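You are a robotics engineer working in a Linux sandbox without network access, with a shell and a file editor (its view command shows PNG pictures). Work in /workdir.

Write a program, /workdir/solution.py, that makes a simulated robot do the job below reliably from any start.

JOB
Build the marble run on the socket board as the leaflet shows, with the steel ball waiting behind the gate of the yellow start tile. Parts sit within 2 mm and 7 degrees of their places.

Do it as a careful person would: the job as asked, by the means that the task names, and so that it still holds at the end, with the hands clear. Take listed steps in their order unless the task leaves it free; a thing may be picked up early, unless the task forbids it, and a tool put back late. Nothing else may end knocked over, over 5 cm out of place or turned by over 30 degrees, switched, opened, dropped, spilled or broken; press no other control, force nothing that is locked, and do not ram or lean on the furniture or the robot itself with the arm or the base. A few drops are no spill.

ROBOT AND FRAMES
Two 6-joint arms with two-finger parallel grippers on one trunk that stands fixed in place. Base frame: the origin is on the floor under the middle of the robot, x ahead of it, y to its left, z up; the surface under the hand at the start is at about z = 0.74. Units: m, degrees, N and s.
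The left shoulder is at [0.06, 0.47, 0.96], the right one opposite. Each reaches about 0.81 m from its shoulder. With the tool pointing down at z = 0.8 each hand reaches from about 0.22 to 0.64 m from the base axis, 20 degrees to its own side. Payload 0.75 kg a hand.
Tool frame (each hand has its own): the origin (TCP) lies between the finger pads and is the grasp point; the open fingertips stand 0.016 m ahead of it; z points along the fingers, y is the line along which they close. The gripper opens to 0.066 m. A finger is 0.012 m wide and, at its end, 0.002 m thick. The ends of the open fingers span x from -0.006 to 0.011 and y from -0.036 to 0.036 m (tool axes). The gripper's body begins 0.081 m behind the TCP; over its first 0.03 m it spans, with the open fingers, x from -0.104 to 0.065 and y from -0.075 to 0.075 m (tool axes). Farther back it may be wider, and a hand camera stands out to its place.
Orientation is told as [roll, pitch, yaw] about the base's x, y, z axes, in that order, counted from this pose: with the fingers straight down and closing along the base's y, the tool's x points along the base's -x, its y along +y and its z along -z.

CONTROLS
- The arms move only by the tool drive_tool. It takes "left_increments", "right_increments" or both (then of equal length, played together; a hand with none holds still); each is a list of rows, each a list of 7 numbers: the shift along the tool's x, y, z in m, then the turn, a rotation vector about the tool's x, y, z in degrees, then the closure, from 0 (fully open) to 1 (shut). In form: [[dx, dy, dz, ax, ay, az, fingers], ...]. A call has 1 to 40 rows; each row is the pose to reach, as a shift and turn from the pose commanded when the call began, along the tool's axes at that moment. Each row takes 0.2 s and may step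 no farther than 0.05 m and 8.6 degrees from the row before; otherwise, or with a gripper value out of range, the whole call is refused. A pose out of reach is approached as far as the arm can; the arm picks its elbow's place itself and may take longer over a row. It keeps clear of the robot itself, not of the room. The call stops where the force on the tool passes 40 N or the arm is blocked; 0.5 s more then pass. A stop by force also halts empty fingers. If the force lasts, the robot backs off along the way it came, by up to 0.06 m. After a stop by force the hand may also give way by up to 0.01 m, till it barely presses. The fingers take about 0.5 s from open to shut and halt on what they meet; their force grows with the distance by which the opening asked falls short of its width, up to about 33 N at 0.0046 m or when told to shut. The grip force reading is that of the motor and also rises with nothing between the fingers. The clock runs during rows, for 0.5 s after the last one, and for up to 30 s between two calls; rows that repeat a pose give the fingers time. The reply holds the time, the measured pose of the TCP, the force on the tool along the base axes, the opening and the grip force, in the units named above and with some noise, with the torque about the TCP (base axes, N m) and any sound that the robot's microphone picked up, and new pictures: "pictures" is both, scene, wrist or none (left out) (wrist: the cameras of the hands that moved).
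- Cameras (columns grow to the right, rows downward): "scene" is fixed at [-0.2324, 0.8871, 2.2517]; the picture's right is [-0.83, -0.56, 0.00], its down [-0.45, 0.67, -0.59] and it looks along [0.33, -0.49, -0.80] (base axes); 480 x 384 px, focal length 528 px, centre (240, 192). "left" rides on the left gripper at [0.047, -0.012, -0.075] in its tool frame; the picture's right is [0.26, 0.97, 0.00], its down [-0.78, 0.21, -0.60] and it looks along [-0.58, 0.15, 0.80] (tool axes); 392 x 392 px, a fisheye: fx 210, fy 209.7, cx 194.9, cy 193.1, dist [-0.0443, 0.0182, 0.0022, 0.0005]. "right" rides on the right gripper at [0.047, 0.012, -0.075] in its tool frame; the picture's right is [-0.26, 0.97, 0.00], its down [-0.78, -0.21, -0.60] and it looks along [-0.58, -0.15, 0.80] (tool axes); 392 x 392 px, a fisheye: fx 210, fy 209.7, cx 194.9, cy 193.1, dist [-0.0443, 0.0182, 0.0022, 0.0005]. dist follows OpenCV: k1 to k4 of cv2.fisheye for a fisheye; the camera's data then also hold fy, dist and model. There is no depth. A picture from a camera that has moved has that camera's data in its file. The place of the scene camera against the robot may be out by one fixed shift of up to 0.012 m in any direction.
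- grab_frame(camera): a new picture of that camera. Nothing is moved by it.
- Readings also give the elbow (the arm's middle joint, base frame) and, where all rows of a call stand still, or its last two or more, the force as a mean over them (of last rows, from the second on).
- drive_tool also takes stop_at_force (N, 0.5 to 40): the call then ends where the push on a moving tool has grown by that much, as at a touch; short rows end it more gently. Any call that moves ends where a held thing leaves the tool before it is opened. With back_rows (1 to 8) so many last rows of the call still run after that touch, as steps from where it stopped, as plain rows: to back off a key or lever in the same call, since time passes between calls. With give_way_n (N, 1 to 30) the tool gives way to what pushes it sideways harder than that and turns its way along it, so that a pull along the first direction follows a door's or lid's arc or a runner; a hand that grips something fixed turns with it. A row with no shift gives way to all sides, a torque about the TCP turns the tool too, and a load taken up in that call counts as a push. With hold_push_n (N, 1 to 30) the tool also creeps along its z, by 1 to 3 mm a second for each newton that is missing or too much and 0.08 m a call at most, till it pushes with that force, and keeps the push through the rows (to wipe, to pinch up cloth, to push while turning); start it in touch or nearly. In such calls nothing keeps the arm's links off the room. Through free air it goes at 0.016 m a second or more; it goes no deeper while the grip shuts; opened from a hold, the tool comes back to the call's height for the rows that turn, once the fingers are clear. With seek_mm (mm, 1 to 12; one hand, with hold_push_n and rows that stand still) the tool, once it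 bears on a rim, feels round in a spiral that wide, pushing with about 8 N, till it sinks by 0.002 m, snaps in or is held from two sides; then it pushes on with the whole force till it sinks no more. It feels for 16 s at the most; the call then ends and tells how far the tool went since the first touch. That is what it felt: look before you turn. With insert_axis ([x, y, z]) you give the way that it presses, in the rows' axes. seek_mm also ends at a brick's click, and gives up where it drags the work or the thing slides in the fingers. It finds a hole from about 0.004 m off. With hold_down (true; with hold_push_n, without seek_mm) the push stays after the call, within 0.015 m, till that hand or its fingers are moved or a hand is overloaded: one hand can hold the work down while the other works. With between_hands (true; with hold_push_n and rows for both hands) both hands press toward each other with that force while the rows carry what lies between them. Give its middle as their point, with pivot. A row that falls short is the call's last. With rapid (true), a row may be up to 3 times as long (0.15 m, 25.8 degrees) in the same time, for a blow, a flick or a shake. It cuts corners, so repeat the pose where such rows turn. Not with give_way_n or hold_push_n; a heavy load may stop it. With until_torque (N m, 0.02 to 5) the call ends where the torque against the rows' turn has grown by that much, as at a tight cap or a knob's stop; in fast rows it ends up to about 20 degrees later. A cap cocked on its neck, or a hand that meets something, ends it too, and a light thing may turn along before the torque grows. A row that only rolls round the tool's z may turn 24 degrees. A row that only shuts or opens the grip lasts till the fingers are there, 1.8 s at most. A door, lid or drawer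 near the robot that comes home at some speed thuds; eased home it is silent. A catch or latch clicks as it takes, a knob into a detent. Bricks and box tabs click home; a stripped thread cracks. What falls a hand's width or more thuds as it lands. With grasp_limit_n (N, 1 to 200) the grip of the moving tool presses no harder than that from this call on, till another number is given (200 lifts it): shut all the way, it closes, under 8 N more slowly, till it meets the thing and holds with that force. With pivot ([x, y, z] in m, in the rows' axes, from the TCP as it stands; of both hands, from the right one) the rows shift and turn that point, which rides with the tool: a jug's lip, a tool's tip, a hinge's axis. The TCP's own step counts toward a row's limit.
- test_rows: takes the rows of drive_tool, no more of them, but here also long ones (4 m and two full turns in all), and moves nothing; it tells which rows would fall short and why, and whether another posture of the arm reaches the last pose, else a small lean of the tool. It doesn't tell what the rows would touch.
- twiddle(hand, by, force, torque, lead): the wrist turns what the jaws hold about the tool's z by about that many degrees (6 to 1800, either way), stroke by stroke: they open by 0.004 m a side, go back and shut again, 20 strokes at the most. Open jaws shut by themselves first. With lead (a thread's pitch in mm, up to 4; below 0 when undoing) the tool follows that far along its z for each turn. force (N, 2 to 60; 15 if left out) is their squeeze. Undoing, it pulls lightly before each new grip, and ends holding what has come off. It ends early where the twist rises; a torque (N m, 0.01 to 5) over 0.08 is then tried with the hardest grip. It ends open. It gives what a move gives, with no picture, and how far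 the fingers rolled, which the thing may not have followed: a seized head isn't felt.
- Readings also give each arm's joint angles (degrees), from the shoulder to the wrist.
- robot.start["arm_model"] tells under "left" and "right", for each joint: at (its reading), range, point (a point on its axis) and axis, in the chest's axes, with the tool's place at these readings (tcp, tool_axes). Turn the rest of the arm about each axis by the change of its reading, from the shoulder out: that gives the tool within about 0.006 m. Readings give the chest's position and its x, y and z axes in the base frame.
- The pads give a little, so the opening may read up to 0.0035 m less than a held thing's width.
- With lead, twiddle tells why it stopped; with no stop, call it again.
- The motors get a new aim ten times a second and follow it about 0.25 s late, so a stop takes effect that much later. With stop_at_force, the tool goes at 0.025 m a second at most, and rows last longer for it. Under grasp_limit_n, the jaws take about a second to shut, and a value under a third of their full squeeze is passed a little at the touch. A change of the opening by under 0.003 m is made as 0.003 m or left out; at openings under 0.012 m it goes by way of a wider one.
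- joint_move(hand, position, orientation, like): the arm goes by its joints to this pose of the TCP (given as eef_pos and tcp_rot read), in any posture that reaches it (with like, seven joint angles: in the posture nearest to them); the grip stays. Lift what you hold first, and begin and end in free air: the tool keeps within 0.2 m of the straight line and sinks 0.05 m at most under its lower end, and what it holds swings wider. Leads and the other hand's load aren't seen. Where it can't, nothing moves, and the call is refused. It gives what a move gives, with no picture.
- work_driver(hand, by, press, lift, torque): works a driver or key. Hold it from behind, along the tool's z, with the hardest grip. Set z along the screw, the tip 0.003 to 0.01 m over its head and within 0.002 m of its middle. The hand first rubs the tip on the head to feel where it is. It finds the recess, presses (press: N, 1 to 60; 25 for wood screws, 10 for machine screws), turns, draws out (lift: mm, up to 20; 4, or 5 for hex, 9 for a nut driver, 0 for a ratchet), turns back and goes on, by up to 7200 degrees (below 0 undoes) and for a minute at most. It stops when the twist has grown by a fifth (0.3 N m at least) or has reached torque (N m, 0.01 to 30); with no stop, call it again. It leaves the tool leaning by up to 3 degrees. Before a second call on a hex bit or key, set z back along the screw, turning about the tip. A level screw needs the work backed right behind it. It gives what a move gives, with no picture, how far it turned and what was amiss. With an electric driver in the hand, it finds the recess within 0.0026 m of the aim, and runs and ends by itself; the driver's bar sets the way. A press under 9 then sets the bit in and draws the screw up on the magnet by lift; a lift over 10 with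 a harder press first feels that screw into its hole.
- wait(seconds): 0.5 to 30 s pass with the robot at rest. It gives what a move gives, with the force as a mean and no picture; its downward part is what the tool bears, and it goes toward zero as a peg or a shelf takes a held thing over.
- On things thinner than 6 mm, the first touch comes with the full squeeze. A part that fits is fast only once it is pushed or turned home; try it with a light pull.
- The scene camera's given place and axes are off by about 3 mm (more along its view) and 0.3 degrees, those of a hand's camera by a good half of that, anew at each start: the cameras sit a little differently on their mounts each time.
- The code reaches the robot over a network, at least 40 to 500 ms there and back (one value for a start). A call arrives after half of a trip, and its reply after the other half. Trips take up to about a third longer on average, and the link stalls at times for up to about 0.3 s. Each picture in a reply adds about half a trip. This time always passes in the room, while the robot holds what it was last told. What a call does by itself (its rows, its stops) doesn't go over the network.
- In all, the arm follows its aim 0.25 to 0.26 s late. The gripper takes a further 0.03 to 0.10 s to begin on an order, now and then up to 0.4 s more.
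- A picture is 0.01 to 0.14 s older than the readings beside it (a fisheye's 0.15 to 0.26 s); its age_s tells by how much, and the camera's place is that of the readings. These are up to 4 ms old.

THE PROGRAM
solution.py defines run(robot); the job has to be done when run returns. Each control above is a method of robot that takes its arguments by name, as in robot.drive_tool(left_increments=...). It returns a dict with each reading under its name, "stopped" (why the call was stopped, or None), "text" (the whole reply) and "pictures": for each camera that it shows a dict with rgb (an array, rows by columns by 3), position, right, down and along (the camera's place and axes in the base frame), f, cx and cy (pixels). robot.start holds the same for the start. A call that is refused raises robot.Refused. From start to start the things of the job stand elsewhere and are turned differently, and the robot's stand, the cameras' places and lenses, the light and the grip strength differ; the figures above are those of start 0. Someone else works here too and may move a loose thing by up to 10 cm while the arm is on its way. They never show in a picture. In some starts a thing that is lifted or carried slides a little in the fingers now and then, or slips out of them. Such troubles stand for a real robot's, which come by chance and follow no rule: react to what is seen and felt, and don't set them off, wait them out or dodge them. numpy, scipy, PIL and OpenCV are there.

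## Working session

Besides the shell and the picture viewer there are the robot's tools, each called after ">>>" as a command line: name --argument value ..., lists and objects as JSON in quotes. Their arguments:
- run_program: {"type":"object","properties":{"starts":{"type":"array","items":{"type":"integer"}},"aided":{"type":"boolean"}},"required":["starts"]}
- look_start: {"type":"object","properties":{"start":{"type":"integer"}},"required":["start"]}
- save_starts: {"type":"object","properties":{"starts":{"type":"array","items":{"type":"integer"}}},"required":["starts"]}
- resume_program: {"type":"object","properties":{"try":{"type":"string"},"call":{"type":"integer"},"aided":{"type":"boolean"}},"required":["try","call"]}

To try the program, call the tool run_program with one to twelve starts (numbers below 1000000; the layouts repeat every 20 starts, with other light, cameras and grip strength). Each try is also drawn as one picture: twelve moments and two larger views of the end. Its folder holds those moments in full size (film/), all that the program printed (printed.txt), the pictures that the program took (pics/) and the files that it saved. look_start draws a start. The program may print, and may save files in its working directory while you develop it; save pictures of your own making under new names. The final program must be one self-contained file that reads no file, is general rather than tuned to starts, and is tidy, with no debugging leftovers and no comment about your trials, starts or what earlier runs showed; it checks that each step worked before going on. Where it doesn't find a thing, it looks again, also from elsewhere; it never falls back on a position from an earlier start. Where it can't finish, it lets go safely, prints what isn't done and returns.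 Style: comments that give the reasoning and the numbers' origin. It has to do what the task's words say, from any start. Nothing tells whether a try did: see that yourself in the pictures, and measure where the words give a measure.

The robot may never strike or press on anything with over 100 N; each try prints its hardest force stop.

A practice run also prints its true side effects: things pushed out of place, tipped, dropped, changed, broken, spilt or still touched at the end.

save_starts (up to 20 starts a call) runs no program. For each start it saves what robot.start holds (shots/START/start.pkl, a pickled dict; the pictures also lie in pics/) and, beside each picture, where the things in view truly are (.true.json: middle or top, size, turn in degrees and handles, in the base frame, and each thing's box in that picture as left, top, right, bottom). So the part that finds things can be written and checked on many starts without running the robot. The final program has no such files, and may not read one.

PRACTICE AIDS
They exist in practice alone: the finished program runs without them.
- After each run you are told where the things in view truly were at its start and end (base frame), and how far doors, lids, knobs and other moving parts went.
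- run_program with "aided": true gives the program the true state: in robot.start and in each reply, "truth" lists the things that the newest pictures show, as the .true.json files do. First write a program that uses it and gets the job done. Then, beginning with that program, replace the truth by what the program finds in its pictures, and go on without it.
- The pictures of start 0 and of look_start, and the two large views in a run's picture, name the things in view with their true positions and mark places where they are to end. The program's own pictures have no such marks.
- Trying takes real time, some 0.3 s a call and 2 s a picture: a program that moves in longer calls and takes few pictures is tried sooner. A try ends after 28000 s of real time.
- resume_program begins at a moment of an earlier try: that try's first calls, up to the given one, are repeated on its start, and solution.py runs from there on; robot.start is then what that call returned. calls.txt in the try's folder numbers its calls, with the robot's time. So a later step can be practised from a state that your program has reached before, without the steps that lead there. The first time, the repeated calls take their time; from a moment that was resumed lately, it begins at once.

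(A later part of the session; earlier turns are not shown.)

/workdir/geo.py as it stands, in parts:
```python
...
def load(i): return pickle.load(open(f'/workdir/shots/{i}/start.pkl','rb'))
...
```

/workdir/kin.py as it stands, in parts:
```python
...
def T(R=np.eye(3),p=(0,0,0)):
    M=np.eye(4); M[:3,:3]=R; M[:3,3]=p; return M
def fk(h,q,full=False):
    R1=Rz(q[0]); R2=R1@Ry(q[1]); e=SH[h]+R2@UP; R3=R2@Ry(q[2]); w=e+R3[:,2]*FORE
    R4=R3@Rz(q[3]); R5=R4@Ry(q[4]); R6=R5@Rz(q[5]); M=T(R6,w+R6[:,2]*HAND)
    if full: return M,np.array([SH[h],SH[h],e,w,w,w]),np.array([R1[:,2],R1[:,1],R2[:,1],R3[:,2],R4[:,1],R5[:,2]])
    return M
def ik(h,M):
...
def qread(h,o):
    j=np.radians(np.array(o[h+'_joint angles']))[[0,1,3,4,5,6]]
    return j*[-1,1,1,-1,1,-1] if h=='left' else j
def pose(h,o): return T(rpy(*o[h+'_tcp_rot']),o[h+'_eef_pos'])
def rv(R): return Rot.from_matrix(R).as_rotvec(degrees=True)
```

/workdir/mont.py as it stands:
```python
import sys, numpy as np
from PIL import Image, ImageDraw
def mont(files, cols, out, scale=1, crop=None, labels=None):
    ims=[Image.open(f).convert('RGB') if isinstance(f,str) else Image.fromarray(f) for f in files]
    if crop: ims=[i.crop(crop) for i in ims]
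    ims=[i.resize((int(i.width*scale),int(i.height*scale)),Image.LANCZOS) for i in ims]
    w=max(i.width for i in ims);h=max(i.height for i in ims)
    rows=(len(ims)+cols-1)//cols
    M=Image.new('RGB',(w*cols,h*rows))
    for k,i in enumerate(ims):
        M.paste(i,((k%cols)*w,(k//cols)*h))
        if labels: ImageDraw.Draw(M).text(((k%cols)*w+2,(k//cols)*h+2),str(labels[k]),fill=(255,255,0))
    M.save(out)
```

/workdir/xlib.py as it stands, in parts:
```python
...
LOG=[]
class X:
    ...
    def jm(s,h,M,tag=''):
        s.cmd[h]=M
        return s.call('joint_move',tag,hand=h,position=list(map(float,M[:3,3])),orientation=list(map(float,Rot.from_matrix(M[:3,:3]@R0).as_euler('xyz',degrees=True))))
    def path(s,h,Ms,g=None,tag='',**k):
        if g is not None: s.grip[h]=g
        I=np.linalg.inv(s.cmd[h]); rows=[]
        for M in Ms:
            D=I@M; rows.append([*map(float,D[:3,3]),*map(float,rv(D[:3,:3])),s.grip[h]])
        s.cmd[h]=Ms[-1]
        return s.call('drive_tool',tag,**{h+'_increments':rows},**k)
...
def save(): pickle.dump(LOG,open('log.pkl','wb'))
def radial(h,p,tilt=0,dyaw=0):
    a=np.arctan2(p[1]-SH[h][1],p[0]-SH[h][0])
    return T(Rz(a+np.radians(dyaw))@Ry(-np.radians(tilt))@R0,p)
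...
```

View /workdir/v/a.png

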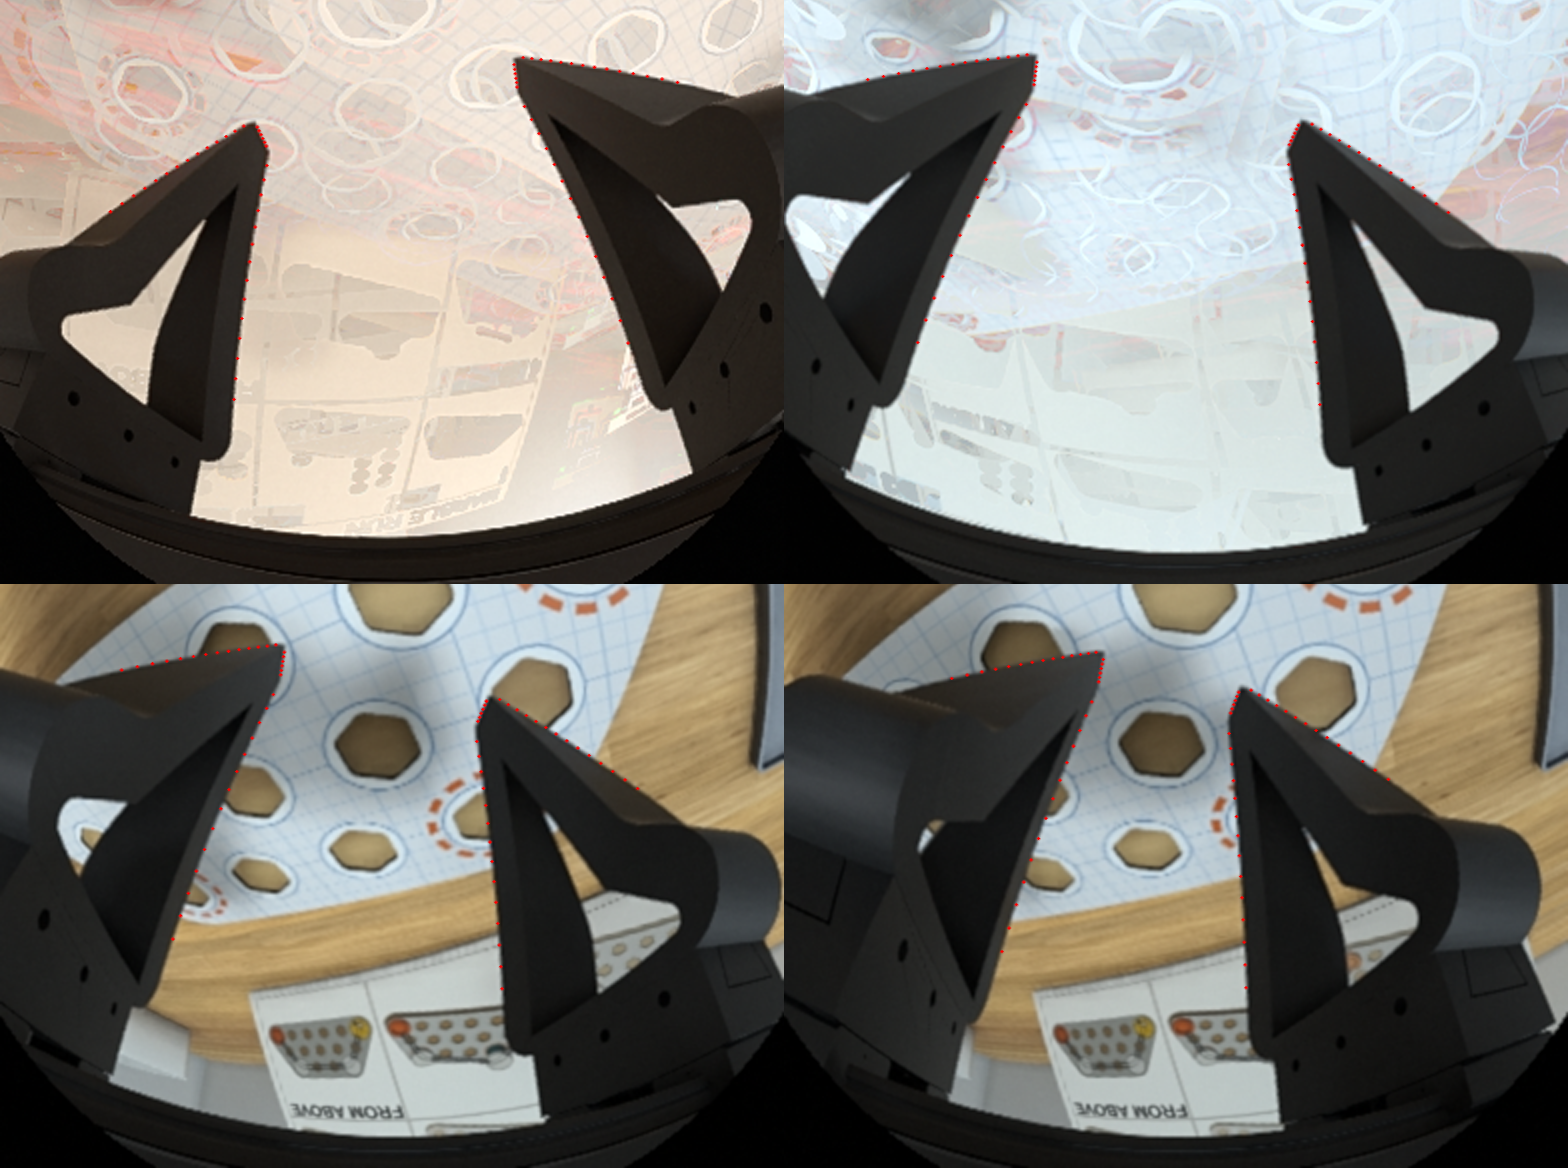

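```bash
cd /workdir && cat > x2.py <<'EOF'
def run(robot):
    x=X(robot); rng=np.random.default_rng(1)
    try:
        x.jm('right',radial('right',[0.33,-0.35,0.98]))
        h='left'
        band=np.radians([0.25,1.1,0.7,0.5,0.5,0.5]); cen=np.radians([0,-1.35,-0.3,0,0,0])
        for ip,(p,tilt) in enumerate((([0.42,0.30,0.86],0),([0.56,0.03,0.86],28))):
            M=radial(h,p,tilt); x.jm(h,M); q0=ik(h,M)
            for name,prof in (('A',[1.5,1.5,0,0]),('B',[1.5,1.5,1,.5,0,0]),('C',[1.5,1.5,.75,.3,.1,0,0]),('D',[.6,.6,0,0]),('E',[1.5,1.5,0])):
                for sg in (1,-1):
                    for k in range(6):
                        qt=q0+np.radians(rng.uniform(-1,1,6))*0.15
                        sc=np.array([.8,.8,1,1.5,1.5,1.5])
                        qs=[qt+cen+sg*(band*(-1 if i<2 else 1)-np.radians(a)*sc) for i,a in enumerate(prof)]
                        qs=[(qs[0]+ik(h,x.cmd[h]))/2]+qs+[qt+cen]
                        try:
                            x.path(h,[fk(h,q) for q in qs],tag=f'r{ip}{name}{sg}')
                        except robot.Refused as e:
                            x.cmd[h]=LOG[-1][3][h]; print(name,e); break
    finally: save()
EOF
cat kin.py xlib.py x2.py > solution.py
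```

```text
(no output)
```

>>> run_program --starts '[0,1,2]'

```text
start 0: the program ran to its end; ended at 90 s after 53 calls; force stops 0; side effects: none; picture: runs/007_start0/film.png
truly, at the start (base frame, m): socket board middle [0.489, 0.026, 0.748], turned -94.0 degrees; teal riser middle [0.352, 0.409, 0.75], turned -83.0 degrees; teal riser middle [0.352, 0.321, 0.75], turned -101.0 degrees; teal riser middle [0.424, 0.409, 0.75], turned -70.0 degrees; teal riser middle [0.424, 0.321, 0.75], turned -87.0 degrees; teal riser middle [0.496, 0.409, 0.75], turned -106.0 degrees; teal riser middle [0.496, 0.321, 0.75], turned -78.0 degrees; teal riser middle [0.591, 0.423, 0.751], turned -98.0 degrees; teal riser middle [0.565, 0.341, 0.75], turned 95.0 degrees; yellow start tile middle [0.347, -0.361, 0.754], turned -13.0 degrees; white bend tile middle [0.436, -0.249, 0.751], turned 77.0 degrees; white bend tile middle [0.445, -0.357, 0.751], turned 12.0 degrees; orange catch tile middle [0.342, -0.253, 0.751], turned -123.0 degrees; short track rail middle [0.504, -0.249, 0.754], turned -88.0 degrees; long track rail middle [0.552, -0.299, 0.754], turned -88.0 degrees; short track rail middle [0.509, -0.353, 0.754], turned -88.0 degrees
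truly, at the end (base frame, m): socket board middle [0.489, 0.026, 0.748], turned -94.0 degrees; teal riser middle [0.352, 0.409, 0.75], turned -83.0 degrees; teal riser middle [0.352, 0.321, 0.75], turned -101.0 degrees; teal riser middle [0.424, 0.409, 0.75], turned -70.0 degrees; teal riser middle [0.424, 0.321, 0.75], turned -87.0 degrees; teal riser middle [0.496, 0.409, 0.75], turned -106.0 degrees; teal riser middle [0.496, 0.321, 0.75], turned -78.0 degrees; teal riser middle [0.591, 0.423, 0.751], turned -98.0 degrees; teal riser middle [0.565, 0.341, 0.75], turned 95.0 degrees; yellow start tile middle [0.347, -0.361, 0.754], turned -13.0 degrees; white bend tile middle [0.436, -0.249, 0.751], turned 77.0 degrees; white bend tile middle [0.445, -0.357, 0.751], turned 12.0 degrees; orange catch tile middle [0.342, -0.253, 0.751], turned -123.0 degrees; short track rail middle [0.504, -0.249, 0.754], turned -88.0 degrees; long track rail middle [0.552, -0.299, 0.754], turned -88.0 degrees; short track rail middle [0.509, -0.353, 0.754], turned -88.0 degrees
A row 4 steps farther than a row can; nothing moved
A row 4 steps farther than a row can; nothing moved
E row 4 steps farther than a row can; nothing moved
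E row 4 steps farther than a row can; nothing moved
A row 4 steps farther than a row can; nothing moved
A row 4 steps farther than a row can; nothing moved
B row 4 steps farther than a row can; nothing moved
B row 4 steps farther than a row can; nothing moved
C row 4 steps farther than a row can; nothing moved
C row 4 steps farther than a row can; nothing moved
D row 4 steps farther than a row can; nothing moved
D row 4 steps farther than a row can; nothing moved
E row 4 steps farther than a row can; nothing moved
E row 4 steps farther than a row can; nothing moved

start 1: the program ran to its end; ended at 89 s after 53 calls; force stops 0; side effects: none; picture: runs/007_start1/film.png
truly, at the start (base frame, m): socket board middle [0.541, -0.012, 0.748], turned -91.0 degrees; teal riser middle [0.402, 0.359, 0.75], turned -83.0 degrees; teal riser middle [0.402, 0.271, 0.75], turned -101.0 degrees; teal riser middle [0.474, 0.359, 0.75], turned -70.0 degrees; teal riser middle [0.474, 0.271, 0.75], turned -87.0 degrees; teal riser middle [0.546, 0.359, 0.75], turned -106.0 degrees; teal riser middle [0.543, 0.243, 0.751], turned -103.0 degrees; teal riser middle [0.641, 0.386, 0.752], turned -174.0 degrees; teal riser middle [0.618, 0.243, 0.751], turned 11.0 degrees; yellow start tile middle [0.398, -0.389, 0.754], turned -13.0 degrees; white bend tile middle [0.489, -0.278, 0.751], turned 77.0 degrees; white bend tile middle [0.496, -0.386, 0.751], turned 12.0 degrees; orange catch tile middle [0.395, -0.281, 0.751], turned -123.0 degrees; short track rail middle [0.557, -0.278, 0.754], turned -88.0 degrees; long track rail middle [0.605, -0.329, 0.754], turned -88.0 degrees; short track rail middle [0.56, -0.382, 0.754], turned -88.0 degrees
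truly, at the end (base frame, m): socket board middle [0.541, -0.012, 0.748], turned -91.0 degrees; teal riser middle [0.402, 0.359, 0.75], turned -83.0 degrees; teal riser middle [0.402, 0.271, 0.75], turned -101.0 degrees; teal riser middle [0.474, 0.359, 0.75], turned -70.0 degrees; teal riser middle [0.474, 0.271, 0.75], turned -87.0 degrees; teal riser middle [0.546, 0.359, 0.75], turned -106.0 degrees; teal riser middle [0.543, 0.243, 0.751], turned -103.0 degrees; teal riser middle [0.641, 0.386, 0.752], turned -174.0 degrees; teal riser middle [0.618, 0.243, 0.751], turned 11.0 degrees; yellow start tile middle [0.398, -0.389, 0.754], turned -13.0 degrees; white bend tile middle [0.489, -0.278, 0.751], turned 77.0 degrees; white bend tile middle [0.496, -0.386, 0.751], turned 12.0 degrees; orange catch tile middle [0.395, -0.281, 0.751], turned -123.0 degrees; short track rail middle [0.557, -0.278, 0.754], turned -88.0 degrees; long track rail middle [0.605, -0.329, 0.754], turned -88.0 degrees; short track rail middle [0.56, -0.382, 0.754], turned -88.0 degrees
A row 4 steps farther than a row can; nothing moved
A row 4 steps farther than a row can; nothing moved
E row 4 steps farther than a row can; nothing moved
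E row 4 steps farther than a row can; nothing moved
A row 4 steps farther than a row can; nothing moved
A row 4 steps farther than a row can; nothing moved
B row 4 steps farther than a row can; nothing moved
B row 4 steps farther than a row can; nothing moved
C row 4 steps farther than a row can; nothing moved
C row 4 steps farther than a row can; nothing moved
D row 4 steps farther than a row can; nothing moved
D row 4 steps farther than a row can; nothing moved
E row 4 steps farther than a row can; nothing moved
E row 4 steps farther than a row can; nothing moved

start 2: the program ran to its end; ended at 84 s after 53 calls; force stops 0; side effects: none; picture: runs/007_start2/film.png
truly, at the start (base frame, m): socket board middle [0.556, 0.005, 0.748], turned -87.0 degrees; teal riser middle [0.402, 0.359, 0.75], turned -83.0 degrees; teal riser middle [0.4, 0.243, 0.751], turned 28.0 degrees; teal riser middle [0.474, 0.359, 0.75], turned -70.0 degrees; teal riser middle [0.471, 0.287, 0.75], turned 87.0 degrees; teal riser middle [0.546, 0.359, 0.75], turned -106.0 degrees; teal riser middle [0.546, 0.271, 0.75], turned -78.0 degrees; teal riser middle [0.618, 0.359, 0.75], turned -95.0 degrees; teal riser middle [0.618, 0.271, 0.75], turned -66.0 degrees; yellow start tile middle [0.391, -0.407, 0.754], turned -13.0 degrees; white bend tile middle [0.482, -0.296, 0.751], turned 77.0 degrees; white bend tile middle [0.489, -0.404, 0.751], turned 12.0 degrees; orange catch tile middle [0.388, -0.299, 0.751], turned -123.0 degrees; short track rail middle [0.55, -0.295, 0.754], turned -88.0 degrees; long track rail middle [0.597, -0.346, 0.754], turned -88.0 degrees; short track rail middle [0.553, -0.399, 0.754], turned -88.0 degrees
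truly, at the end (base frame, m): socket board middle [0.556, 0.005, 0.748], turned -87.0 degrees; teal riser middle [0.402, 0.359, 0.75], turned -83.0 degrees; teal riser middle [0.4, 0.243, 0.751], turned 28.0 degrees; teal riser middle [0.474, 0.359, 0.75], turned -70.0 degrees; teal riser middle [0.471, 0.287, 0.75], turned 87.0 degrees; teal riser middle [0.546, 0.359, 0.75], turned -106.0 degrees; teal riser middle [0.546, 0.271, 0.75], turned -78.0 degrees; teal riser middle [0.618, 0.359, 0.75], turned -95.0 degrees; teal riser middle [0.618, 0.271, 0.75], turned -66.0 degrees; yellow start tile middle [0.391, -0.407, 0.754], turned -13.0 degrees; white bend tile middle [0.482, -0.296, 0.751], turned 77.0 degrees; white bend tile middle [0.489, -0.404, 0.751], turned 12.0 degrees; orange catch tile middle [0.388, -0.299, 0.751], turned -123.0 degrees; short track rail middle [0.55, -0.295, 0.754], turned -88.0 degrees; long track rail middle [0.597, -0.346, 0.754], turned -88.0 degrees; short track rail middle [0.553, -0.399, 0.754], turned -88.0 degrees
A row 4 steps farther than a row can; nothing moved
A row 4 steps farther than a row can; nothing moved
E row 4 steps farther than a row can; nothing moved
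E row 4 steps farther than a row can; nothing moved
A row 4 steps farther than a row can; nothing moved
A row 4 steps farther than a row can; nothing moved
B row 4 steps farther than a row can; nothing moved
B row 4 steps farther than a row can; nothing moved
C row 4 steps farther than a row can; nothing moved
C row 4 steps farther than a row can; nothing moved
D row 4 steps farther than a row can; nothing moved
D row 4 steps farther than a row can; nothing moved
E row 4 steps farther than a row can; nothing moved
E row 4 steps farther than a row can; nothing moved
```

```bash
cd /workdir && cat > c9.py <<'EOF'
from kin import *
import pickle,sys,glob
np.set_printoptions(precision=2,suppress=True,linewidth=200)
h='left'
def qest(h,o):
    q=qread(h,o); P=pose(h,o)
    M,Pt,A=fk(h,q,True); J=np.r_[np.cross(A,M[:3,3]-Pt).T/1e-4,A.T/np.radians(0.05)]
    e=np.r_[(P-M)[:3,3]/1e-4,rv(P[:3,:3]@M[:3,:3].T)/0.05]
    return q+np.linalg.solve(J.T@J+np.eye(6)/np.radians(0.06)**2,J.T@e)
cen=np.radians([0,-1.35,-0.3,0,0,0])
if __name__=='__main__':
  Ls=[pickle.load(open(f,'rb')) for f in sorted(glob.glob(f'runs/{sys.argv[1]}_*/log.pkl'))]
  for t in dict.fromkeys(n for n,k,o,c in Ls[0] if ':r' in n):
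    for L in Ls:
        E=np.array([np.r_[np.degrees(qest(h,o)-ik(h,c[h])+cen),(pose(h,o)-fk(h,ik(h,c[h])-cen))[:3,3]*1e3] for n,k,o,c in L if n==t])
        print(t[11:].ljust(6),'mean',E.mean(0)[:6],'sd',E.std(0,ddof=1))
EOF
python3 c9.py 007
```

```text
r0B1   mean [ 0.03 -0.2   0.2   0.11  0.33  0.09] sd [0.15 0.2  0.17 0.15 0.23 0.22 0.73 0.73 1.45]
r0B1   mean [ 0.02  0.02  0.09  0.19  0.29 -0.09] sd [0.14 0.13 0.16 0.14 0.14 0.32 0.9  0.51 0.74]
r0B1   mean [ 0.1  -0.03  0.11  0.09  0.08  0.25] sd [0.13 0.17 0.22 0.08 0.09 0.14 1.02 1.14 0.49]
r0B-1  mean [-0.1  -0.14 -0.21 -0.03 -0.02 -0.24] sd [0.11 0.18 0.12 0.08 0.16 0.13 0.33 0.93 1.05]
r0B-1  mean [ 0.02 -0.29 -0.28 -0.07 -0.04 -0.07] sd [0.09 0.18 0.22 0.11 0.22 0.18 0.56 0.77 0.57]
r0B-1  mean [-0.11 -0.1  -0.36 -0.04 -0.08 -0.13] sd [0.08 0.18 0.24 0.11 0.1  0.19 0.94 0.5  0.53]
r0C1   mean [ 0.03 -0.05  0.05  0.16  0.41  0.02] sd [0.14 0.14 0.32 0.13 0.25 0.29 1.43 0.76 0.62]
r0C1   mean [0.1  0.04 0.12 0.21 0.25 0.18] sd [0.06 0.21 0.2  0.04 0.07 0.09 1.16 0.42 0.72]
r0C1   mean [ 0.13 -0.07  0.24  0.17  0.26  0.15] sd [0.09 0.08 0.15 0.04 0.17 0.07 0.77 0.5  0.39]
r0C-1  mean [ 0.01  0.02 -0.26 -0.07 -0.03  0.  ] sd [0.07 0.13 0.25 0.11 0.18 0.1  1.35 0.5  1.74]
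r0C-1  mean [ 0.01 -0.16 -0.43 -0.01 -0.05 -0.09] sd [0.06 0.08 0.12 0.06 0.11 0.17 0.4  0.38 0.55]
r0C-1  mean [-0.05 -0.06 -0.37 -0.17 -0.23 -0.09] sd [0.08 0.1  0.15 0.06 0.19 0.18 0.45 0.36 0.66]
r0D1   mean [ 0.11  0.02 -0.12  0.14  0.29  0.05] sd [0.13 0.19 0.42 0.02 0.33 0.23 1.17 1.3  1.42]
r0D1   mean [ 0.08 -0.27  0.36  0.14  0.1   0.14] sd [0.07 0.17 0.24 0.02 0.11 0.17 0.89 0.7  0.39]
r0D1   mean [ 0.06 -0.23  0.05  0.15  0.28  0.16] sd [0.06 0.17 0.16 0.08 0.32 0.1  0.73 0.51 1.22]
r0D-1  mean [-0.08 -0.12 -0.26 -0.03  0.11 -0.2 ] sd [0.2  0.12 0.27 0.12 0.22 0.38 0.71 1.46 0.64]
r0D-1  mean [ 0.16 -0.36  0.12 -0.19 -0.21  0.12] sd [0.07 0.2  0.18 0.13 0.15 0.09 0.94 0.7  0.98]
r0D-1  mean [ 0.03 -0.07 -0.16 -0.07 -0.15  0.01] sd [0.08 0.2  0.32 0.13 0.22 0.19 1.19 0.73 0.65]
```

```bash
cd /workdir && df -h . | tail -1; ls runs/005_start0/pics | head -8; du -sh runs/005_start0/pics; ls runs/005_start0/pics | wc -l; head -12 runs/005_start0/calls.txt; python3 -c "
import pickle,glob
for f in glob.glob('runs/00[345]*/log.pkl'):
    for e in pickle.load(open(f,'rb')):
        o=e[2]
        if o.get('stopped') or 'reach' in o['text']: print(f,e[0],repr(o['stopped']),[l for l in o['text'].split('\n') if not l.startswith(('left_','right_','chest','clock','truth'))][:5], [k for k in o if not k.startswith(('left_','right_','chest'))])
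" | cut -c1-700 | head
```

```text
/dev/vda        252G  1.5G   80G   2% /
000_left.json
000_left.png
000_right.json
000_right.png
000_scene.json
000_scene.png
004_left.json
004_left.png
14M	runs/005_start0/pics
128
1 1.5 s joint_move
2 3.0 s joint_move
3 4.6 s drive_tool
4 4.8 s grab_frame
5 6.4 s drive_tool
6 6.6 s grab_frame
7 8.2 s drive_tool
8 8.4 s grab_frame
9 10.2 s drive_tool
10 10.4 s grab_frame
11 12.8 s drive_tool
12 13.0 s grab_frame
runs/003_start0/log.pkl drive_tool: None ['left hand out of reach, approached as far as the arm can: row 1 (row 1: joint 2 at its end (1 is at the shoulder); short by 0.024 m and 0.0 degrees)', "left joints allow a turn about the tool's z of: [210.0, -140.0]"] ['stopped', 'text', 'clock', 'left hand out of reach, approached as far as the arm can', "left joints allow a turn about the tool's z of", 'truth', 'pictures']
runs/003_start0/log.pkl drive_tool: None ['left hand out of reach, approached as far as the arm can: row 1 (row 1: joint 2 at its end (1 is at the shoulder); short by 0.04 m and 0.0 degrees)', "left joints allow a turn about the tool's z of: [210.0, -140.0]"] ['stopped', 'text', 'clock', 'left hand out of reach, approached as far as the arm can', "left joints allow a turn about the tool's z of", 'truth', 'pictures']
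runs/003_start0/log.pkl drive_tool: None ['left hand out of reach, approached as far as the arm can: row 1 (row 1: joint 2 at its end (1 is at the shoulder); short by 0.031 m and 0.0 degrees)', "left joints allow a turn about the tool's z of: [210.0, -140.0]"] ['stopped', 'text', 'clock', 'left hand out of reach, approached as far as the arm can', "left joints allow a turn about the tool's z of", 'truth', 'pictures']
runs/003_start0/log.pkl drive_tool: 'stopped in row 3 (left hand): the force on the tool passed its limit at 40 N (the readings are from after the stop); the commanded pose is now the measured one' ["left joints allow a turn about the tool's z of: [210.0, -140.0]", 'stops so far: 1, the hardest at 40 N', 'stopped in row 3 (left hand): the force on the tool passed its limit at 40 N (the readings are from after the stop); the commanded pose is now the measured one'] ['stopped', 'text', 'clock', "left joints allow a turn about the tool's z of", 'stops so far', 'stopped in row 3 (left hand)', 'truth', 'pictures']
runs/005_start0/log.pkl drive_tool: None ["right hand out of reach, approached as far as the arm can: row 5 (row 5: the arm can't take that pose from this posture; short by 0.012 m and 5.0 degrees)", "right joints allow a turn about the tool's z of: [230.0, -160.0]"] ['stopped', 'text', 'clock', 'right hand out of reach, approached as far as the arm can', "right joints allow a turn about the tool's z of", 'truth', 'pictures']
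runs/005_start0/log.pkl drive_tool: 'stopped in row 4 (right hand): the force on the tool passed its limit at 40 N (the readings are from after the stop); the commanded pose is now the measured one' ["right joints allow a turn about the tool's z of: [140.0, -200.0]", 'stops so far: 1, the hardest at 40 N', 'stopped in row 4 (right hand): the force on the tool passed its limit at 40 N (the readings are from after the stop); the commanded pose is now the measured one'] ['stopped', 'text', 'clock', "right joints allow a turn about the tool's z of", 'stops so far', 'stopped in row 4 (right hand)', 'truth', 'pictures']
runs/005_start0/log.pkl drive_tool: None ["left hand out of reach, approached as far as the arm can: row 11 (row 11: the arm can't take that pose from this posture; short by 0.019 m and 5.0 degrees)", "left joints allow a turn about the tool's z of: [250.0, -120.0]", 'stops so far: 1, the hardest at 40 N'] ['stopped', 'text', 'clock', 'left hand out of reach, approached as far as the arm can', "left joints allow a turn about the tool's z of", 'stops so far', 'truth', 'pictures']
runs/005_start0/log.pkl drive_tool: None ["right hand out of reach, approached as far as the arm can: row 6 (row 6: the arm can't take that pose from this posture; short by 0.008 m and 5.0 degrees)", "right joints allow a turn about the tool's z of: [200.0, -170.0]", 'stops so far: 1, the hardest at 40 N'] ['stopped', 'text', 'clock', 'right hand out of reach, approached as far as the arm can', "right joints allow a turn about the tool's z of", 'stops so far', 'truth', 'pictures']
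```

```bash
mkdir -p /workdir/src /workdir/old && cd /workdir && mv c[1-79].py x[12].py old/ && cat > src/10_geometry.py <<'EOF'
import itertools
from collections import namedtuple

import cv2
import numpy as np
from scipy.spatial.transform import Rotation

MM = 1e-3
DEG = np.pi / 180
inv = np.linalg.inv
norm = np.linalg.norm


class Trouble(Exception):
    """A step did not work out; the text says which."""


# --------------------------------------------------------------------------
# Poses: 4 x 4 matrices, in metres and radians
# --------------------------------------------------------------------------

def frame(rotation=np.eye(3), position=(0, 0, 0)):
    pose = np.eye(4)
    pose[:3, :3] = rotation
    pose[:3, 3] = position
    return pose


def shift(x=0.0, y=0.0, z=0.0):
    return frame(position=(x, y, z))


def turn(axis, angle):
    """A turn about the axis "x", "y" or "z"."""
    i, j = {"x": (1, 2), "y": (2, 0), "z": (0, 1)}[axis]
    pose = np.eye(4)
    pose[i, i] = pose[j, j] = np.cos(angle)
    pose[j, i] = np.sin(angle)
    pose[i, j] = -pose[j, i]
    return pose


def level(x, y, z, yaw=0.0):
    return shift(x, y, z) @ turn("z", yaw)


def carry(pose, points):
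    """Points given in a pose's own axes, in the axes that the pose is given in."""
    return np.asarray(points) @ pose[:3, :3].T + pose[:3, 3]


def from_step(step):
    """Six numbers (shift, rotation vector) as a pose."""
    return frame(Rotation.from_rotvec(step[3:]).as_matrix(), step[:3])


def to_step(pose):
    return np.r_[pose[:3, 3], Rotation.from_matrix(pose[:3, :3]).as_rotvec()]


def between(start, end, share):
    step = to_step(inv(start) @ end)
    return start @ from_step(share * step)


def wrap(angle, period=2 * np.pi):
    return (angle + period / 2) % period - period / 2


def yaw_of(pose):
    return np.arctan2(pose[1, 0] - pose[0, 1], pose[0, 0] + pose[1, 1])


def lean_of(pose):
    return np.arccos(np.clip(pose[2, 2], -1, 1))


def apart(a, b):
    """The distance between two poses, seen from above."""
    return norm(a[:2, 3] - b[:2, 3])


def unit(vectors):
    return vectors / np.maximum(norm(vectors, axis=-1, keepdims=True), 1e-12)


EOF
cat > src/20_linkage.py <<'EOF'
# --------------------------------------------------------------------------
# The arms' linkage (lengths and ranges from robot.start["arm_model"])
# --------------------------------------------------------------------------

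SIDE = {"left": 1, "right": -1}
UPPER_ARM = np.array([0.06, 0.0, 0.3])
FOREARM = 0.3
WRIST_TO_TCP = 0.1998
DOWN = frame(np.diag([-1.0, 1.0, -1.0]))   # the tool at roll = pitch = yaw = 0

# The joints are kept well inside their ranges.  With the elbow straighter than
# 40 degrees its friction reads as 40 N and stops the call, and with the wrist
# straighter than 15 degrees the rows fall short.
JOINT_LOW = np.array([-120, -40, 40, -150, 15, -168]) * DEG
JOINT_HIGH = np.array([120, 68, 150, 150, 115, 168]) * DEG


def shoulder(side):
    return np.array([0.06, 0.47 * SIDE[side], 0.96])


def chain(side, q):
    """The TCP's pose at the joint angles q, and a point and the axis of each joint."""
    links = (None, None, UPPER_ARM, (0, 0, FOREARM), None, None)
    pose = shift(*shoulder(side))
    points, axes = [], []
    for link, axis, angle in zip(links, "zyyzyz", q):
        if link is not None:
            pose = pose @ shift(*link)
        pose = pose @ turn(axis, angle)
        points.append(pose[:3, 3])
        axes.append(pose[:3, "xyz".index(axis)])
    return pose @ shift(z=WRIST_TO_TCP), np.array(points), np.array(axes)


def jacobian(side, q):
    """How the TCP shifts and turns (base axes) with each joint."""
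    pose, points, axes = chain(side, q)
    return np.r_[np.cross(axes, pose[:3, 3] - points).T, axes.T]


def joints_for(side, pose):
    """The inverse of chain, elbow up; beyond the reach it gives a straight elbow."""
    wrist = pose[:3, 3] - pose[:3, 2] * WRIST_TO_TCP - shoulder(side)
    upper, crook = norm(UPPER_ARM), np.arctan2(UPPER_ARM[0], UPPER_ARM[2])
    bend = np.arccos(np.clip((wrist @ wrist - upper ** 2 - FOREARM ** 2) / (2 * upper * FOREARM), -1, 1))
    q1 = np.arctan2(wrist[1], wrist[0])
    q2 = (np.arctan2(norm(wrist[:2]), wrist[2]) - crook
          - np.arctan2(FOREARM * np.sin(bend), upper + FOREARM * np.cos(bend)))
    q3 = bend + crook
    rest = (turn("z", q1) @ turn("y", q2 + q3)).T[:3, :3] @ pose[:3, :3]
    return np.array([q1, q2, q3, np.arctan2(rest[1, 2], rest[0, 2]),
                     np.arccos(np.clip(rest[2, 2], -1, 1)), np.arctan2(rest[2, 1], -rest[2, 0])])


def joint_room(q):
    """How far the joints are from the nearest of their limits; below 0 if beyond one."""
    return min(np.min(q - JOINT_LOW), np.min(JOINT_HIGH - q))


def weight_torques(side, q):
    """The links' weight on each joint, in N m; rough masses do, as their effect is fitted."""
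    pose, points, axes = chain(side, q)
    masses = (((points[0] + points[2]) / 2, 0.8, 1), ((points[2] + points[3]) / 2, 0.8, 2),
              (points[3] + 0.09 * pose[:3, 2], 0.9, 5))
    torques = np.zeros(6)
    for centre, mass, last in masses:
        lever = centre - points[:last + 1]
        torques[:last + 1] += 9.81 * mass * (lever[:, 0] * axes[:last + 1, 1] - lever[:, 1] * axes[:last + 1, 0])
    return torques


def read_pose(side, reply):
    rotation = Rotation.from_euler("xyz", reply[side + "_tcp_rot"], degrees=True).as_matrix()
    return frame(rotation @ DOWN[:3, :3], reply[side + "_eef_pos"])


def read_joints(side, reply):
    """The joint angles, sharpened by the TCP's reading: their 0.1 degree is 1 mm at the hand."""
    s = -SIDE[side]
    q = np.array(reply[side + "_joint angles"])[[0, 1, 3, 4, 5, 6]] * DEG * [s, 1, 1, s, 1, s]
    read, own = read_pose(side, reply), chain(side, q)[0]
    miss = np.r_[(read - own)[:3, 3], to_step(read @ inv(own))[3:]]
    rounding = np.repeat([0.1 * MM, 0.05 * DEG], 3)
    rows = jacobian(side, q) / rounding[:, None]
    return q + np.linalg.solve(rows.T @ rows + np.eye(6) / (0.06 * DEG) ** 2, rows.T @ (miss / rounding))


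class Linkage:
    """Where the hand truly is at given motor readings.

    The faults are an offset of each joint, the give of joints 2 to 5 per N m of
    weight, and a small shift and turn of the hand on the wrist.
    """

    SPREAD = np.r_[[2 * DEG] * 6, [0.6 * DEG] * 4, [0.7 * MM] * 3, [0.15 * DEG] * 3]

    def __init__(self, side, faults=np.zeros(16)):
        self.side = side
        self.faults = faults
        self.hand = from_step(faults[10:])

    def bend(self, q):
        return self.faults[:6] + np.r_[0, self.faults[6:10], 0] * weight_torques(self.side, q)

    def tool(self, q):
        return chain(self.side, q + self.bend(q))[0] @ self.hand

    def solve(self, pose):
        """The readings at which the tool is truly at this pose."""
        true = joints_for(self.side, pose @ inv(self.hand))
        return true - self.bend(true - self.bend(true))


EOF
cat > src/30_pictures.py <<'EOF'
# --------------------------------------------------------------------------
# Pictures, and fitting a thing's edges to them
# --------------------------------------------------------------------------

class Shot:
    """A hand camera's picture, the camera's true pose (eye) and the pixels that the hand leaves free."""

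    def __init__(self, picture, eye=np.eye(4)):
        self.rgb = np.asarray(picture["rgb"], np.float32)
        self.focal = np.array([picture["f"], picture["fy"]])
        self.centre = np.array([picture["cx"], picture["cy"]])
        self.dist = np.r_[np.asarray(picture["dist"])[::-1], 1.0]
        self.eye = eye
        self.free = np.zeros(self.rgb.shape[:2], np.uint8)
        # The fisheye's circle ends at about 225 px.
        cv2.circle(self.free, tuple(int(c) for c in self.centre), 216, 1, -1)
        self.free[:4] = self.free[-4:] = self.free[:, :4] = self.free[:, -4:] = 0
        self.blocks = []

    def pixels(self, points):
        seen = (points - self.eye[:3, 3]) @ self.eye[:3, :3]
        radius = np.maximum(np.hypot(seen[..., 0], seen[..., 1]), 1e-12)
        angle = np.minimum(np.arctan2(radius, seen[..., 2]), 1.5)
        scale = angle * np.polyval(self.dist, angle ** 2) / radius
        return seen[..., :2] * scale[..., None] * self.focal + self.centre

    def rays(self, pixels):
        offset = (np.asarray(pixels, float) - self.centre) / self.focal
        angle = radius = np.maximum(norm(offset, axis=-1, keepdims=True), 1e-9)
        for _ in range(6):
            angle = radius / np.polyval(self.dist, angle ** 2)
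        return np.concatenate([offset / radius * np.sin(angle), np.cos(angle)], -1) @ self.eye[:3, :3].T

    def sample(self, pixels, image=None, how=cv2.INTER_LINEAR):
        image = self.rgb if image is None else image
        flat = np.asarray(pixels, np.float32).reshape(-1, pixels.shape[-2], 2)
        return cv2.remap(image, flat, None, how).reshape(pixels.shape[:-1] + image.shape[2:])

    def shows(self, points):
        """Which points are hidden neither by the hand nor by an upright cylinder in blocks."""
        shown = self.sample(self.pixels(points), self.free, cv2.INTER_NEAREST) > 0
        sight = self.eye[:3, 3] - points
        slope = sight[..., :2] / np.maximum(sight[..., 2:], 1e-6)
        for middle, radius, low, high in self.blocks:
            offset = middle - points[..., :2]
            rise = (offset * slope).sum(-1) / np.maximum((slope ** 2).sum(-1), 1e-9)
            rise = np.clip(rise, np.maximum(low - points[..., 2], 0), high - points[..., 2])
            shown &= (rise < 0) | (norm(offset - slope * rise[..., None], axis=-1) > radius)
        return shown

    def plan(self, pose, reach, cell):
        """The square of the plane z = 0 of a pose, seen straight on (rows along its y): colours, shown, points."""
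        ticks = np.arange(-round(reach / cell), round(reach / cell) + 1) * cell
        x, y = np.meshgrid(ticks, ticks)
        points = carry(pose, np.dstack([x, y, 0 * x]))
        return self.sample(self.pixels(points)), self.shows(points), points


class Edges:
    """Points on a thing's edges in its own axes.

    Each has the edge's direction, a direction across it, and the weights of red,
    green and blue in what grows across it (all 0: any change of colour will do).
    """

    def __init__(self, points, along, across, grows):
        self.points = np.asarray(points, float)
        self.along, self.across, self.grows = (
            np.broadcast_to(np.asarray(a, float), self.points.shape) for a in (along, across, grows))

    def fields(self):
        return self.points, self.along, self.across, self.grows

    def __add__(self, other):
        return Edges(*map(np.concatenate, zip(self.fields(), other.fields())))

    def __getitem__(self, chosen):
        return Edges(*(field[chosen] for field in self.fields()))

    def at(self, pose):
        rotation = pose[:3, :3].T
        return Edges(carry(pose, self.points), self.along @ rotation, self.across @ rotation, self.grows)


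ANY = np.zeros(3)
BRIGHT = np.ones(3) / 3
RED, GREEN, BLUE = np.eye(3)


def joined(pieces):
    pieces = list(pieces)
    return sum(pieces[1:], pieces[0])


def line(start, end, across, grows, count):
    start, end = np.array(start, float), np.array(end, float)
    share = (np.arange(count)[:, None] + 0.5) / count
    return Edges(start + (end - start) * share, unit(end - start), across, grows)


def arc(radius, z, grows, count, first=0.0, last=360.0, middle=(0.0, 0.0)):
    """Part of a level circle, between two angles in degrees; across is outward."""
    angle = (first + (np.arange(count) + 0.5) * (last - first) / count) * DEG
    out = np.c_[np.cos(angle), np.sin(angle), 0 * angle]
    return Edges(out * radius + [*middle, z], np.c_[-out[:, 1], out[:, 0], 0 * angle], out, grows)


def hexagon(apothem, z, grows, count):
    """The straight part of a hexagon's sides, two of which face along x."""
    side = line((apothem, -0.45 * apothem, z), (apothem, 0.45 * apothem, z), (1, 0, 0), grows, count)
    return joined(side.at(turn("z", k * 60 * DEG)) for k in range(6))


def edge_strength(change, grows):
    """How well changes of colour across edges (..., edges, 3) agree with what is to grow there."""
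    return np.where(grows.any(-1), (change * grows).sum(-1), norm(change, axis=-1) / np.sqrt(3))


def match_scores(shot, poses, edges, blur=1.0, full=12.0):
    """For each of many poses, the share of the shown edges that have a step of `full` grey levels."""
    poses = np.asarray(poses)
    image = cv2.GaussianBlur(shot.rgb, (0, 0), 0.7 * blur)
    step = 1.2 * blur * norm(poses[0, :3, 3] - shot.eye[:3, 3]) / shot.focal[0] * edges.across
    near, far = ((edges.points + s * step) @ poses[:, :3, :3].transpose(0, 2, 1) + poses[:, None, :3, 3]
                 for s in (-1, 1))
    change = shot.sample(shot.pixels(far), image) - shot.sample(shot.pixels(near), image)
    shown = shot.shows(near) & shot.shows(far)
    strength = np.tanh(edge_strength(change, edges.grows) / full)
    return (strength * shown).sum(1) / np.maximum(shown.sum(1), 0.3 * shown.shape[1])


def nearest_steps(shot, edges, span):
    """Look up to span px to both sides of each edge: the pixel of the best step, the normal, the step's height."""
    pixel = shot.pixels(edges.points)
    along = unit(shot.pixels(edges.points + 0.1 * MM * edges.along) - pixel)
    normal = along[:, ::-1] * [-1, 1]
    normal *= np.sign((normal * (shot.pixels(edges.points + 0.1 * MM * edges.across) - pixel)).sum(1))[:, None]
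    ticks = np.arange(-span - 1.5, span + 1.51, 0.5)
    comb = pixel[:, None] + normal[:, None] * ticks[:, None]
    colour = sum(shot.sample(comb + k * along[:, None], how=cv2.INTER_CUBIC) for k in (-1, 0, 1)) / 3
    change = colour[:, 2:] - colour[:, :-2]
    slope = edge_strength((change[:, :-2] + 2 * change[:, 1:-1] + change[:, 2:]) / 4, edges.grows[:, None])
    before, here, after, ticks = slope[:, :-2], slope[:, 1:-1], slope[:, 2:], ticks[3:-3]
    peaks = np.where((here >= before) & (here > after), here, 0)
    best = np.arange(len(pixel)), np.argmax(peaks * np.exp(-0.5 * (ticks / span) ** 2), 1)
    curve = np.minimum(before[best] - 2 * here[best] + after[best], -1e-6)
    offset = ticks[best[1]] + np.clip(0.25 * (before[best] - after[best]) / curve, -0.5, 0.5)
    return pixel + normal * offset[:, None], normal, peaks[best]


Fit = namedtuple("Fit", "pose information matched shown")


def fit_edges(shot, pose, edges, slack, spans=(3, 2, 1.5), expected=None, faint=3.0):
    """Shift and turn a thing till its edges lie on the picture's.

    slack is how far each of the six numbers of a step from the expected pose may be
    out.  A seventh unknown takes up that bright areas grow by some tenths of a pixel.
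    """
    expected = pose if expected is None else expected
    prior = 1 / np.r_[slack, 0.2] ** 2
    glow = 0.0
    for span in spans:
        own = edges[shot.shows(carry(pose, edges.points))]
        if len(own.points) < 6:
            return Fit(pose, np.zeros((6, 6)), 0, 0)
        found, normal, height = nearest_steps(shot, own.at(pose), span)
        trust = np.clip(height / faint - 1, 0, 1)
        for round_ in range(4):
            points = carry(pose, own.points)
            pixel = shot.pixels(points)
            pull = np.stack([((shot.pixels(points + 1e-6 * axis) - pixel) * normal).sum(1) * 1e6
                             for axis in pose[:3, :3].T], 1)
            rows = np.c_[pull, np.cross(own.points, pull), -np.sign(own.grows.sum(1))]
            miss = ((found - pixel) * normal).sum(1) - glow * rows[:, 6]
            # Neighbouring points err together, so each counts as good to 0.4 px only.
            weight = trust / (1 + (miss / max(0.6, span / (1 + round_))) ** 2) ** 2 / 0.4 ** 2
            information = rows.T @ (rows * weight[:, None])
            step = np.linalg.solve(information + np.diag(prior), rows.T @ (weight * miss)
                                   - prior * np.r_[to_step(inv(expected) @ pose), glow])
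            pose, glow = pose @ from_step(step[:6]), glow + step[6]
    information = information[:6, :6] - np.outer(information[:6, 6], information[6, :6]) / (information[6, 6] + prior[6])
    return Fit(pose, information, int(((np.abs(miss) < 0.8) & (height > faint)).sum()), len(miss))


def slack(across, up, lean, yaw):
    """A fit's slack from mm across, mm up, degrees of lean and degrees of yaw."""
    return np.array([across * MM, across * MM, up * MM, lean * DEG, lean * DEG, yaw * DEG])


EOF
cat > src/35_hand.py <<'EOF'
# --------------------------------------------------------------------------
# The hand as its own camera sees it
# --------------------------------------------------------------------------

FULL_GAP = 0.066


def nominal_mount(side):
    """The camera in the tool's axes, as the robot's description gives it."""
    s = SIDE[side]
    axes = np.array([[0.26 * s, 0.97, 0.0], [-0.78, 0.21 * s, -0.6], [-0.58, 0.15 * s, 0.8]]).T
    return frame(Rotation.from_matrix(axes).as_matrix(), (0.047, -0.012 * s, -0.075))


def finger_corners(gap, s):
    """One finger's outline, measured in hand pictures: the near and the far corner of its
    tip, a point up its far edge and one up its back (s is the sign of its y)."""
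    corners = np.array([(8.8, 0.1, 16.8), (-1.6, 0.1, 16.8), (-23.1, 5.8, -45), (16.7, 19.6, -25)]) * MM
    return (corners + (0, gap / 2, 0)) * (1, s, 1)


def finger_edges(gap):
    pieces = []
    for s in (-1, 1):
        near, far, up, back = finger_corners(gap, s)
        pieces += [line(near + 0.15 * (far - near), far + 0.15 * (near - far), (0, -s, 0), BRIGHT, 6),
                   line(far + 0.03 * (up - far), up, (0, -s, 0), BRIGHT, 14),
                   line(near + 0.05 * (back - near), back, (1, 0, 0.3), BRIGHT, 14)]
    return joined(pieces)


def find_mount(side, pictures, gap):
    """The camera's true place on the hand, from the fingers' outline.

    The brightest of several pictures at each pixel shows the black fingers on a light ground.
    """
    shot = Shot({**pictures[0], "rgb": np.max([p["rgb"] for p in pictures], 0)}, nominal_mount(side))
    edges = finger_edges(gap)
    # The cameras are off by about 1 mm across their view and 2 mm along it.
    steps = itertools.product(np.arange(-4, 4.1, 0.5), np.arange(-4, 4.1, 0.5), np.arange(-7, 7.1, 1))
    tries = [shift(*shot.eye[:3, :3] @ step * MM) for step in np.array(list(steps))]
    first = tries[np.argmax(match_scores(shot, tries, edges, full=60))]
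    fit = fit_edges(shot, first, edges, slack(3, 3, 0.2, 0.2), expected=np.eye(4), faint=8)
    if fit.matched < 0.7 * fit.shown:
        raise Trouble(f"the {side} camera does not show its fingers clearly")
    return inv(fit.pose) @ shot.eye


def mask_hand(shot, tool, gap):
    """Strike the fingers, their knuckles and the palm out of a shot's free pixels."""
    hidden = np.zeros_like(shot.free)
    for s in (-1, 1):
        near, far, up, back = finger_corners(gap, s)
        knuckle = [back + np.array([x, s * y, z]) * MM for x, y, z in ((6, 4, -6), (10, 25, -15), (-20, 60, -45))]
        corners = np.array([near, back, *knuckle, far + 1.4 * (up - far), far, near])
        outline = np.concatenate([np.linspace(a, b, 8) for a, b in zip(corners, corners[1:])])
        cv2.fillPoly(hidden, [np.int32(np.round(shot.pixels(carry(tool, outline))))], 1)
    hidden[340:] = 1
    shot.free[cv2.dilate(hidden, np.ones((5, 5), np.uint8)) > 0] = 0


EOF
cat > build.sh <<'EOF'
#!/bin/bash
# build.sh [extra files]: lib.py = src only; solution.py = src + extras
cd /workdir; cat src/*.py > lib.py; cat lib.py "$@" > solution.py
EOF
chmod +x build.sh; ./build.sh; cat > dv.py <<'EOF'
from lib import *
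import pickle, json, glob, sys
from mont import mont
np.set_printoptions(precision=2,suppress=True,linewidth=200)
def draw(shot,items=(),S=2,mask=False,gamma=1):
    rgb=255*(np.clip(shot.rgb,0,255)/255)**gamma
    if mask: rgb=np.where(shot.free[...,None]>0,rgb,rgb*0.5+[60,0,60])
    img=np.ascontiguousarray(cv2.resize(rgb.astype(np.uint8),None,fx=S,fy=S,interpolation=cv2.INTER_CUBIC))
    for P,col in items:
        for p in shot.pixels(np.atleast_2d(P)):
            if np.all(np.isfinite(p)) and np.abs(p).max()<2000: cv2.circle(img,(int(((p[0]+.5)*S-.5)*8),int(((p[1]+.5)*S-.5)*8)),7,col,-1,cv2.LINE_AA,3)
    return img
def plan(shot,pose,reach,cell=0.15e-3,grid=0.005,gamma=1,gain=1):
    ticks=np.arange(-round(reach/cell),round(reach/cell)+1)*cell; x,y=np.meshgrid(ticks,-ticks)
    img=shot.sample(shot.pixels(carry(pose,np.dstack([x,y,0*x]))),how=cv2.INTER_CUBIC)
    img=np.ascontiguousarray((255*np.clip(img*gain/255,0,1)**gamma).astype(np.uint8)); c=len(ticks)//2
    if grid:
        n=int(reach/grid)
        for i in range(-n,n+1):
            for j in range(-n,n+1): cv2.circle(img,(c+int(round(i*grid/cell)),c+int(round(j*grid/cell))),1,(255,0,0) if i==0 or j==0 else (255,0,255),-1)
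    return img
def overlay(img,shot,pose,reach,P,col=(0,255,0)):
    d=np.atleast_2d(P)-shot.eye[:3,3]; I=inv(pose); e=carry(I,shot.eye[:3,3]); d=d@I[:3,:3].T; q=e-d*(e[2]/d[:,2:])
    c=img.shape[0]//2; cell=reach/c
    for p in q: cv2.circle(img,(int((c+p[0]/cell)*8),int((c-p[1]/cell)*8)),8,col,-1,cv2.LINE_AA,3)
    return img
def st(M): s=to_step(M); return np.r_[s[:3]/MM,s[3:]/DEG]
def truth0(i):
    return json.load(open(f'/workdir/shots/{i%20}/pics/000_scene.true.json'))['things']
EOF
python3 - <<'EOF'
from dv import *
import time
X=pickle.load(open('X.pkl','rb'))
L=pickle.load(open('runs/005_start0/log.pkl','rb')); ims=[]
for h in SIDE:
    print(st(inv(nominal_mount(h))@X[h]))
    P=[o['pictures'][h] for n,k,o,c in L if n.endswith(':cal') and k['camera']==h]
    t=time.time()
    for sub in (P,P[:4],P[4:7],P[8:9]): m=find_mount(h,sub,0.0658); print(h,m[:3,3]*1e3,st(inv(X[h])@m))
    print(time.time()-t)
    for i,(n,k,o,c) in enumerate(L):
        if n.endswith('fing') and k['camera']==h and i not in (38,80,36,42,76):
            s=Shot(o['pictures'][h],m); mask_hand(s,np.eye(4),L[i-1][2][h+'_finger_gap']); ims.append(draw(s,S=1,mask=True,gamma=.6))
mont(ims,5,'v/a.png')
EOF
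```

```text
[-0.42  0.11 -0.61  0.1   0.07  0.17]
left [ 45.02  -9.67 -73.87] [ 2.16  1.24  3.01 -0.14  0.1  -0.23]
left [ 45.05  -9.65 -73.92] [ 2.19  1.24  2.96 -0.16  0.08 -0.23]
left [ 45.01  -9.66 -73.88] [ 2.17  1.25  3.01 -0.13  0.1  -0.22]
left [ 45.07  -9.64 -73.94] [ 2.2   1.24  2.94 -0.18  0.07 -0.23]
0.45264649391174316
[ 0.46 -0.33  0.3   0.1  -0.05 -0.18]
right [ 45.51  12.75 -75.17] [ 0.64  1.43  0.31 -0.13  0.07  0.09]
right [ 45.54  12.74 -75.12] [ 0.62  1.38  0.34 -0.15  0.08  0.09]
right [ 45.51  12.76 -75.25] [ 0.65  1.47  0.25 -0.11  0.07  0.09]
right [ 45.48  12.8  -75.14] [ 0.7   1.42  0.35 -0.11  0.04  0.09]
0.43888163566589355
```

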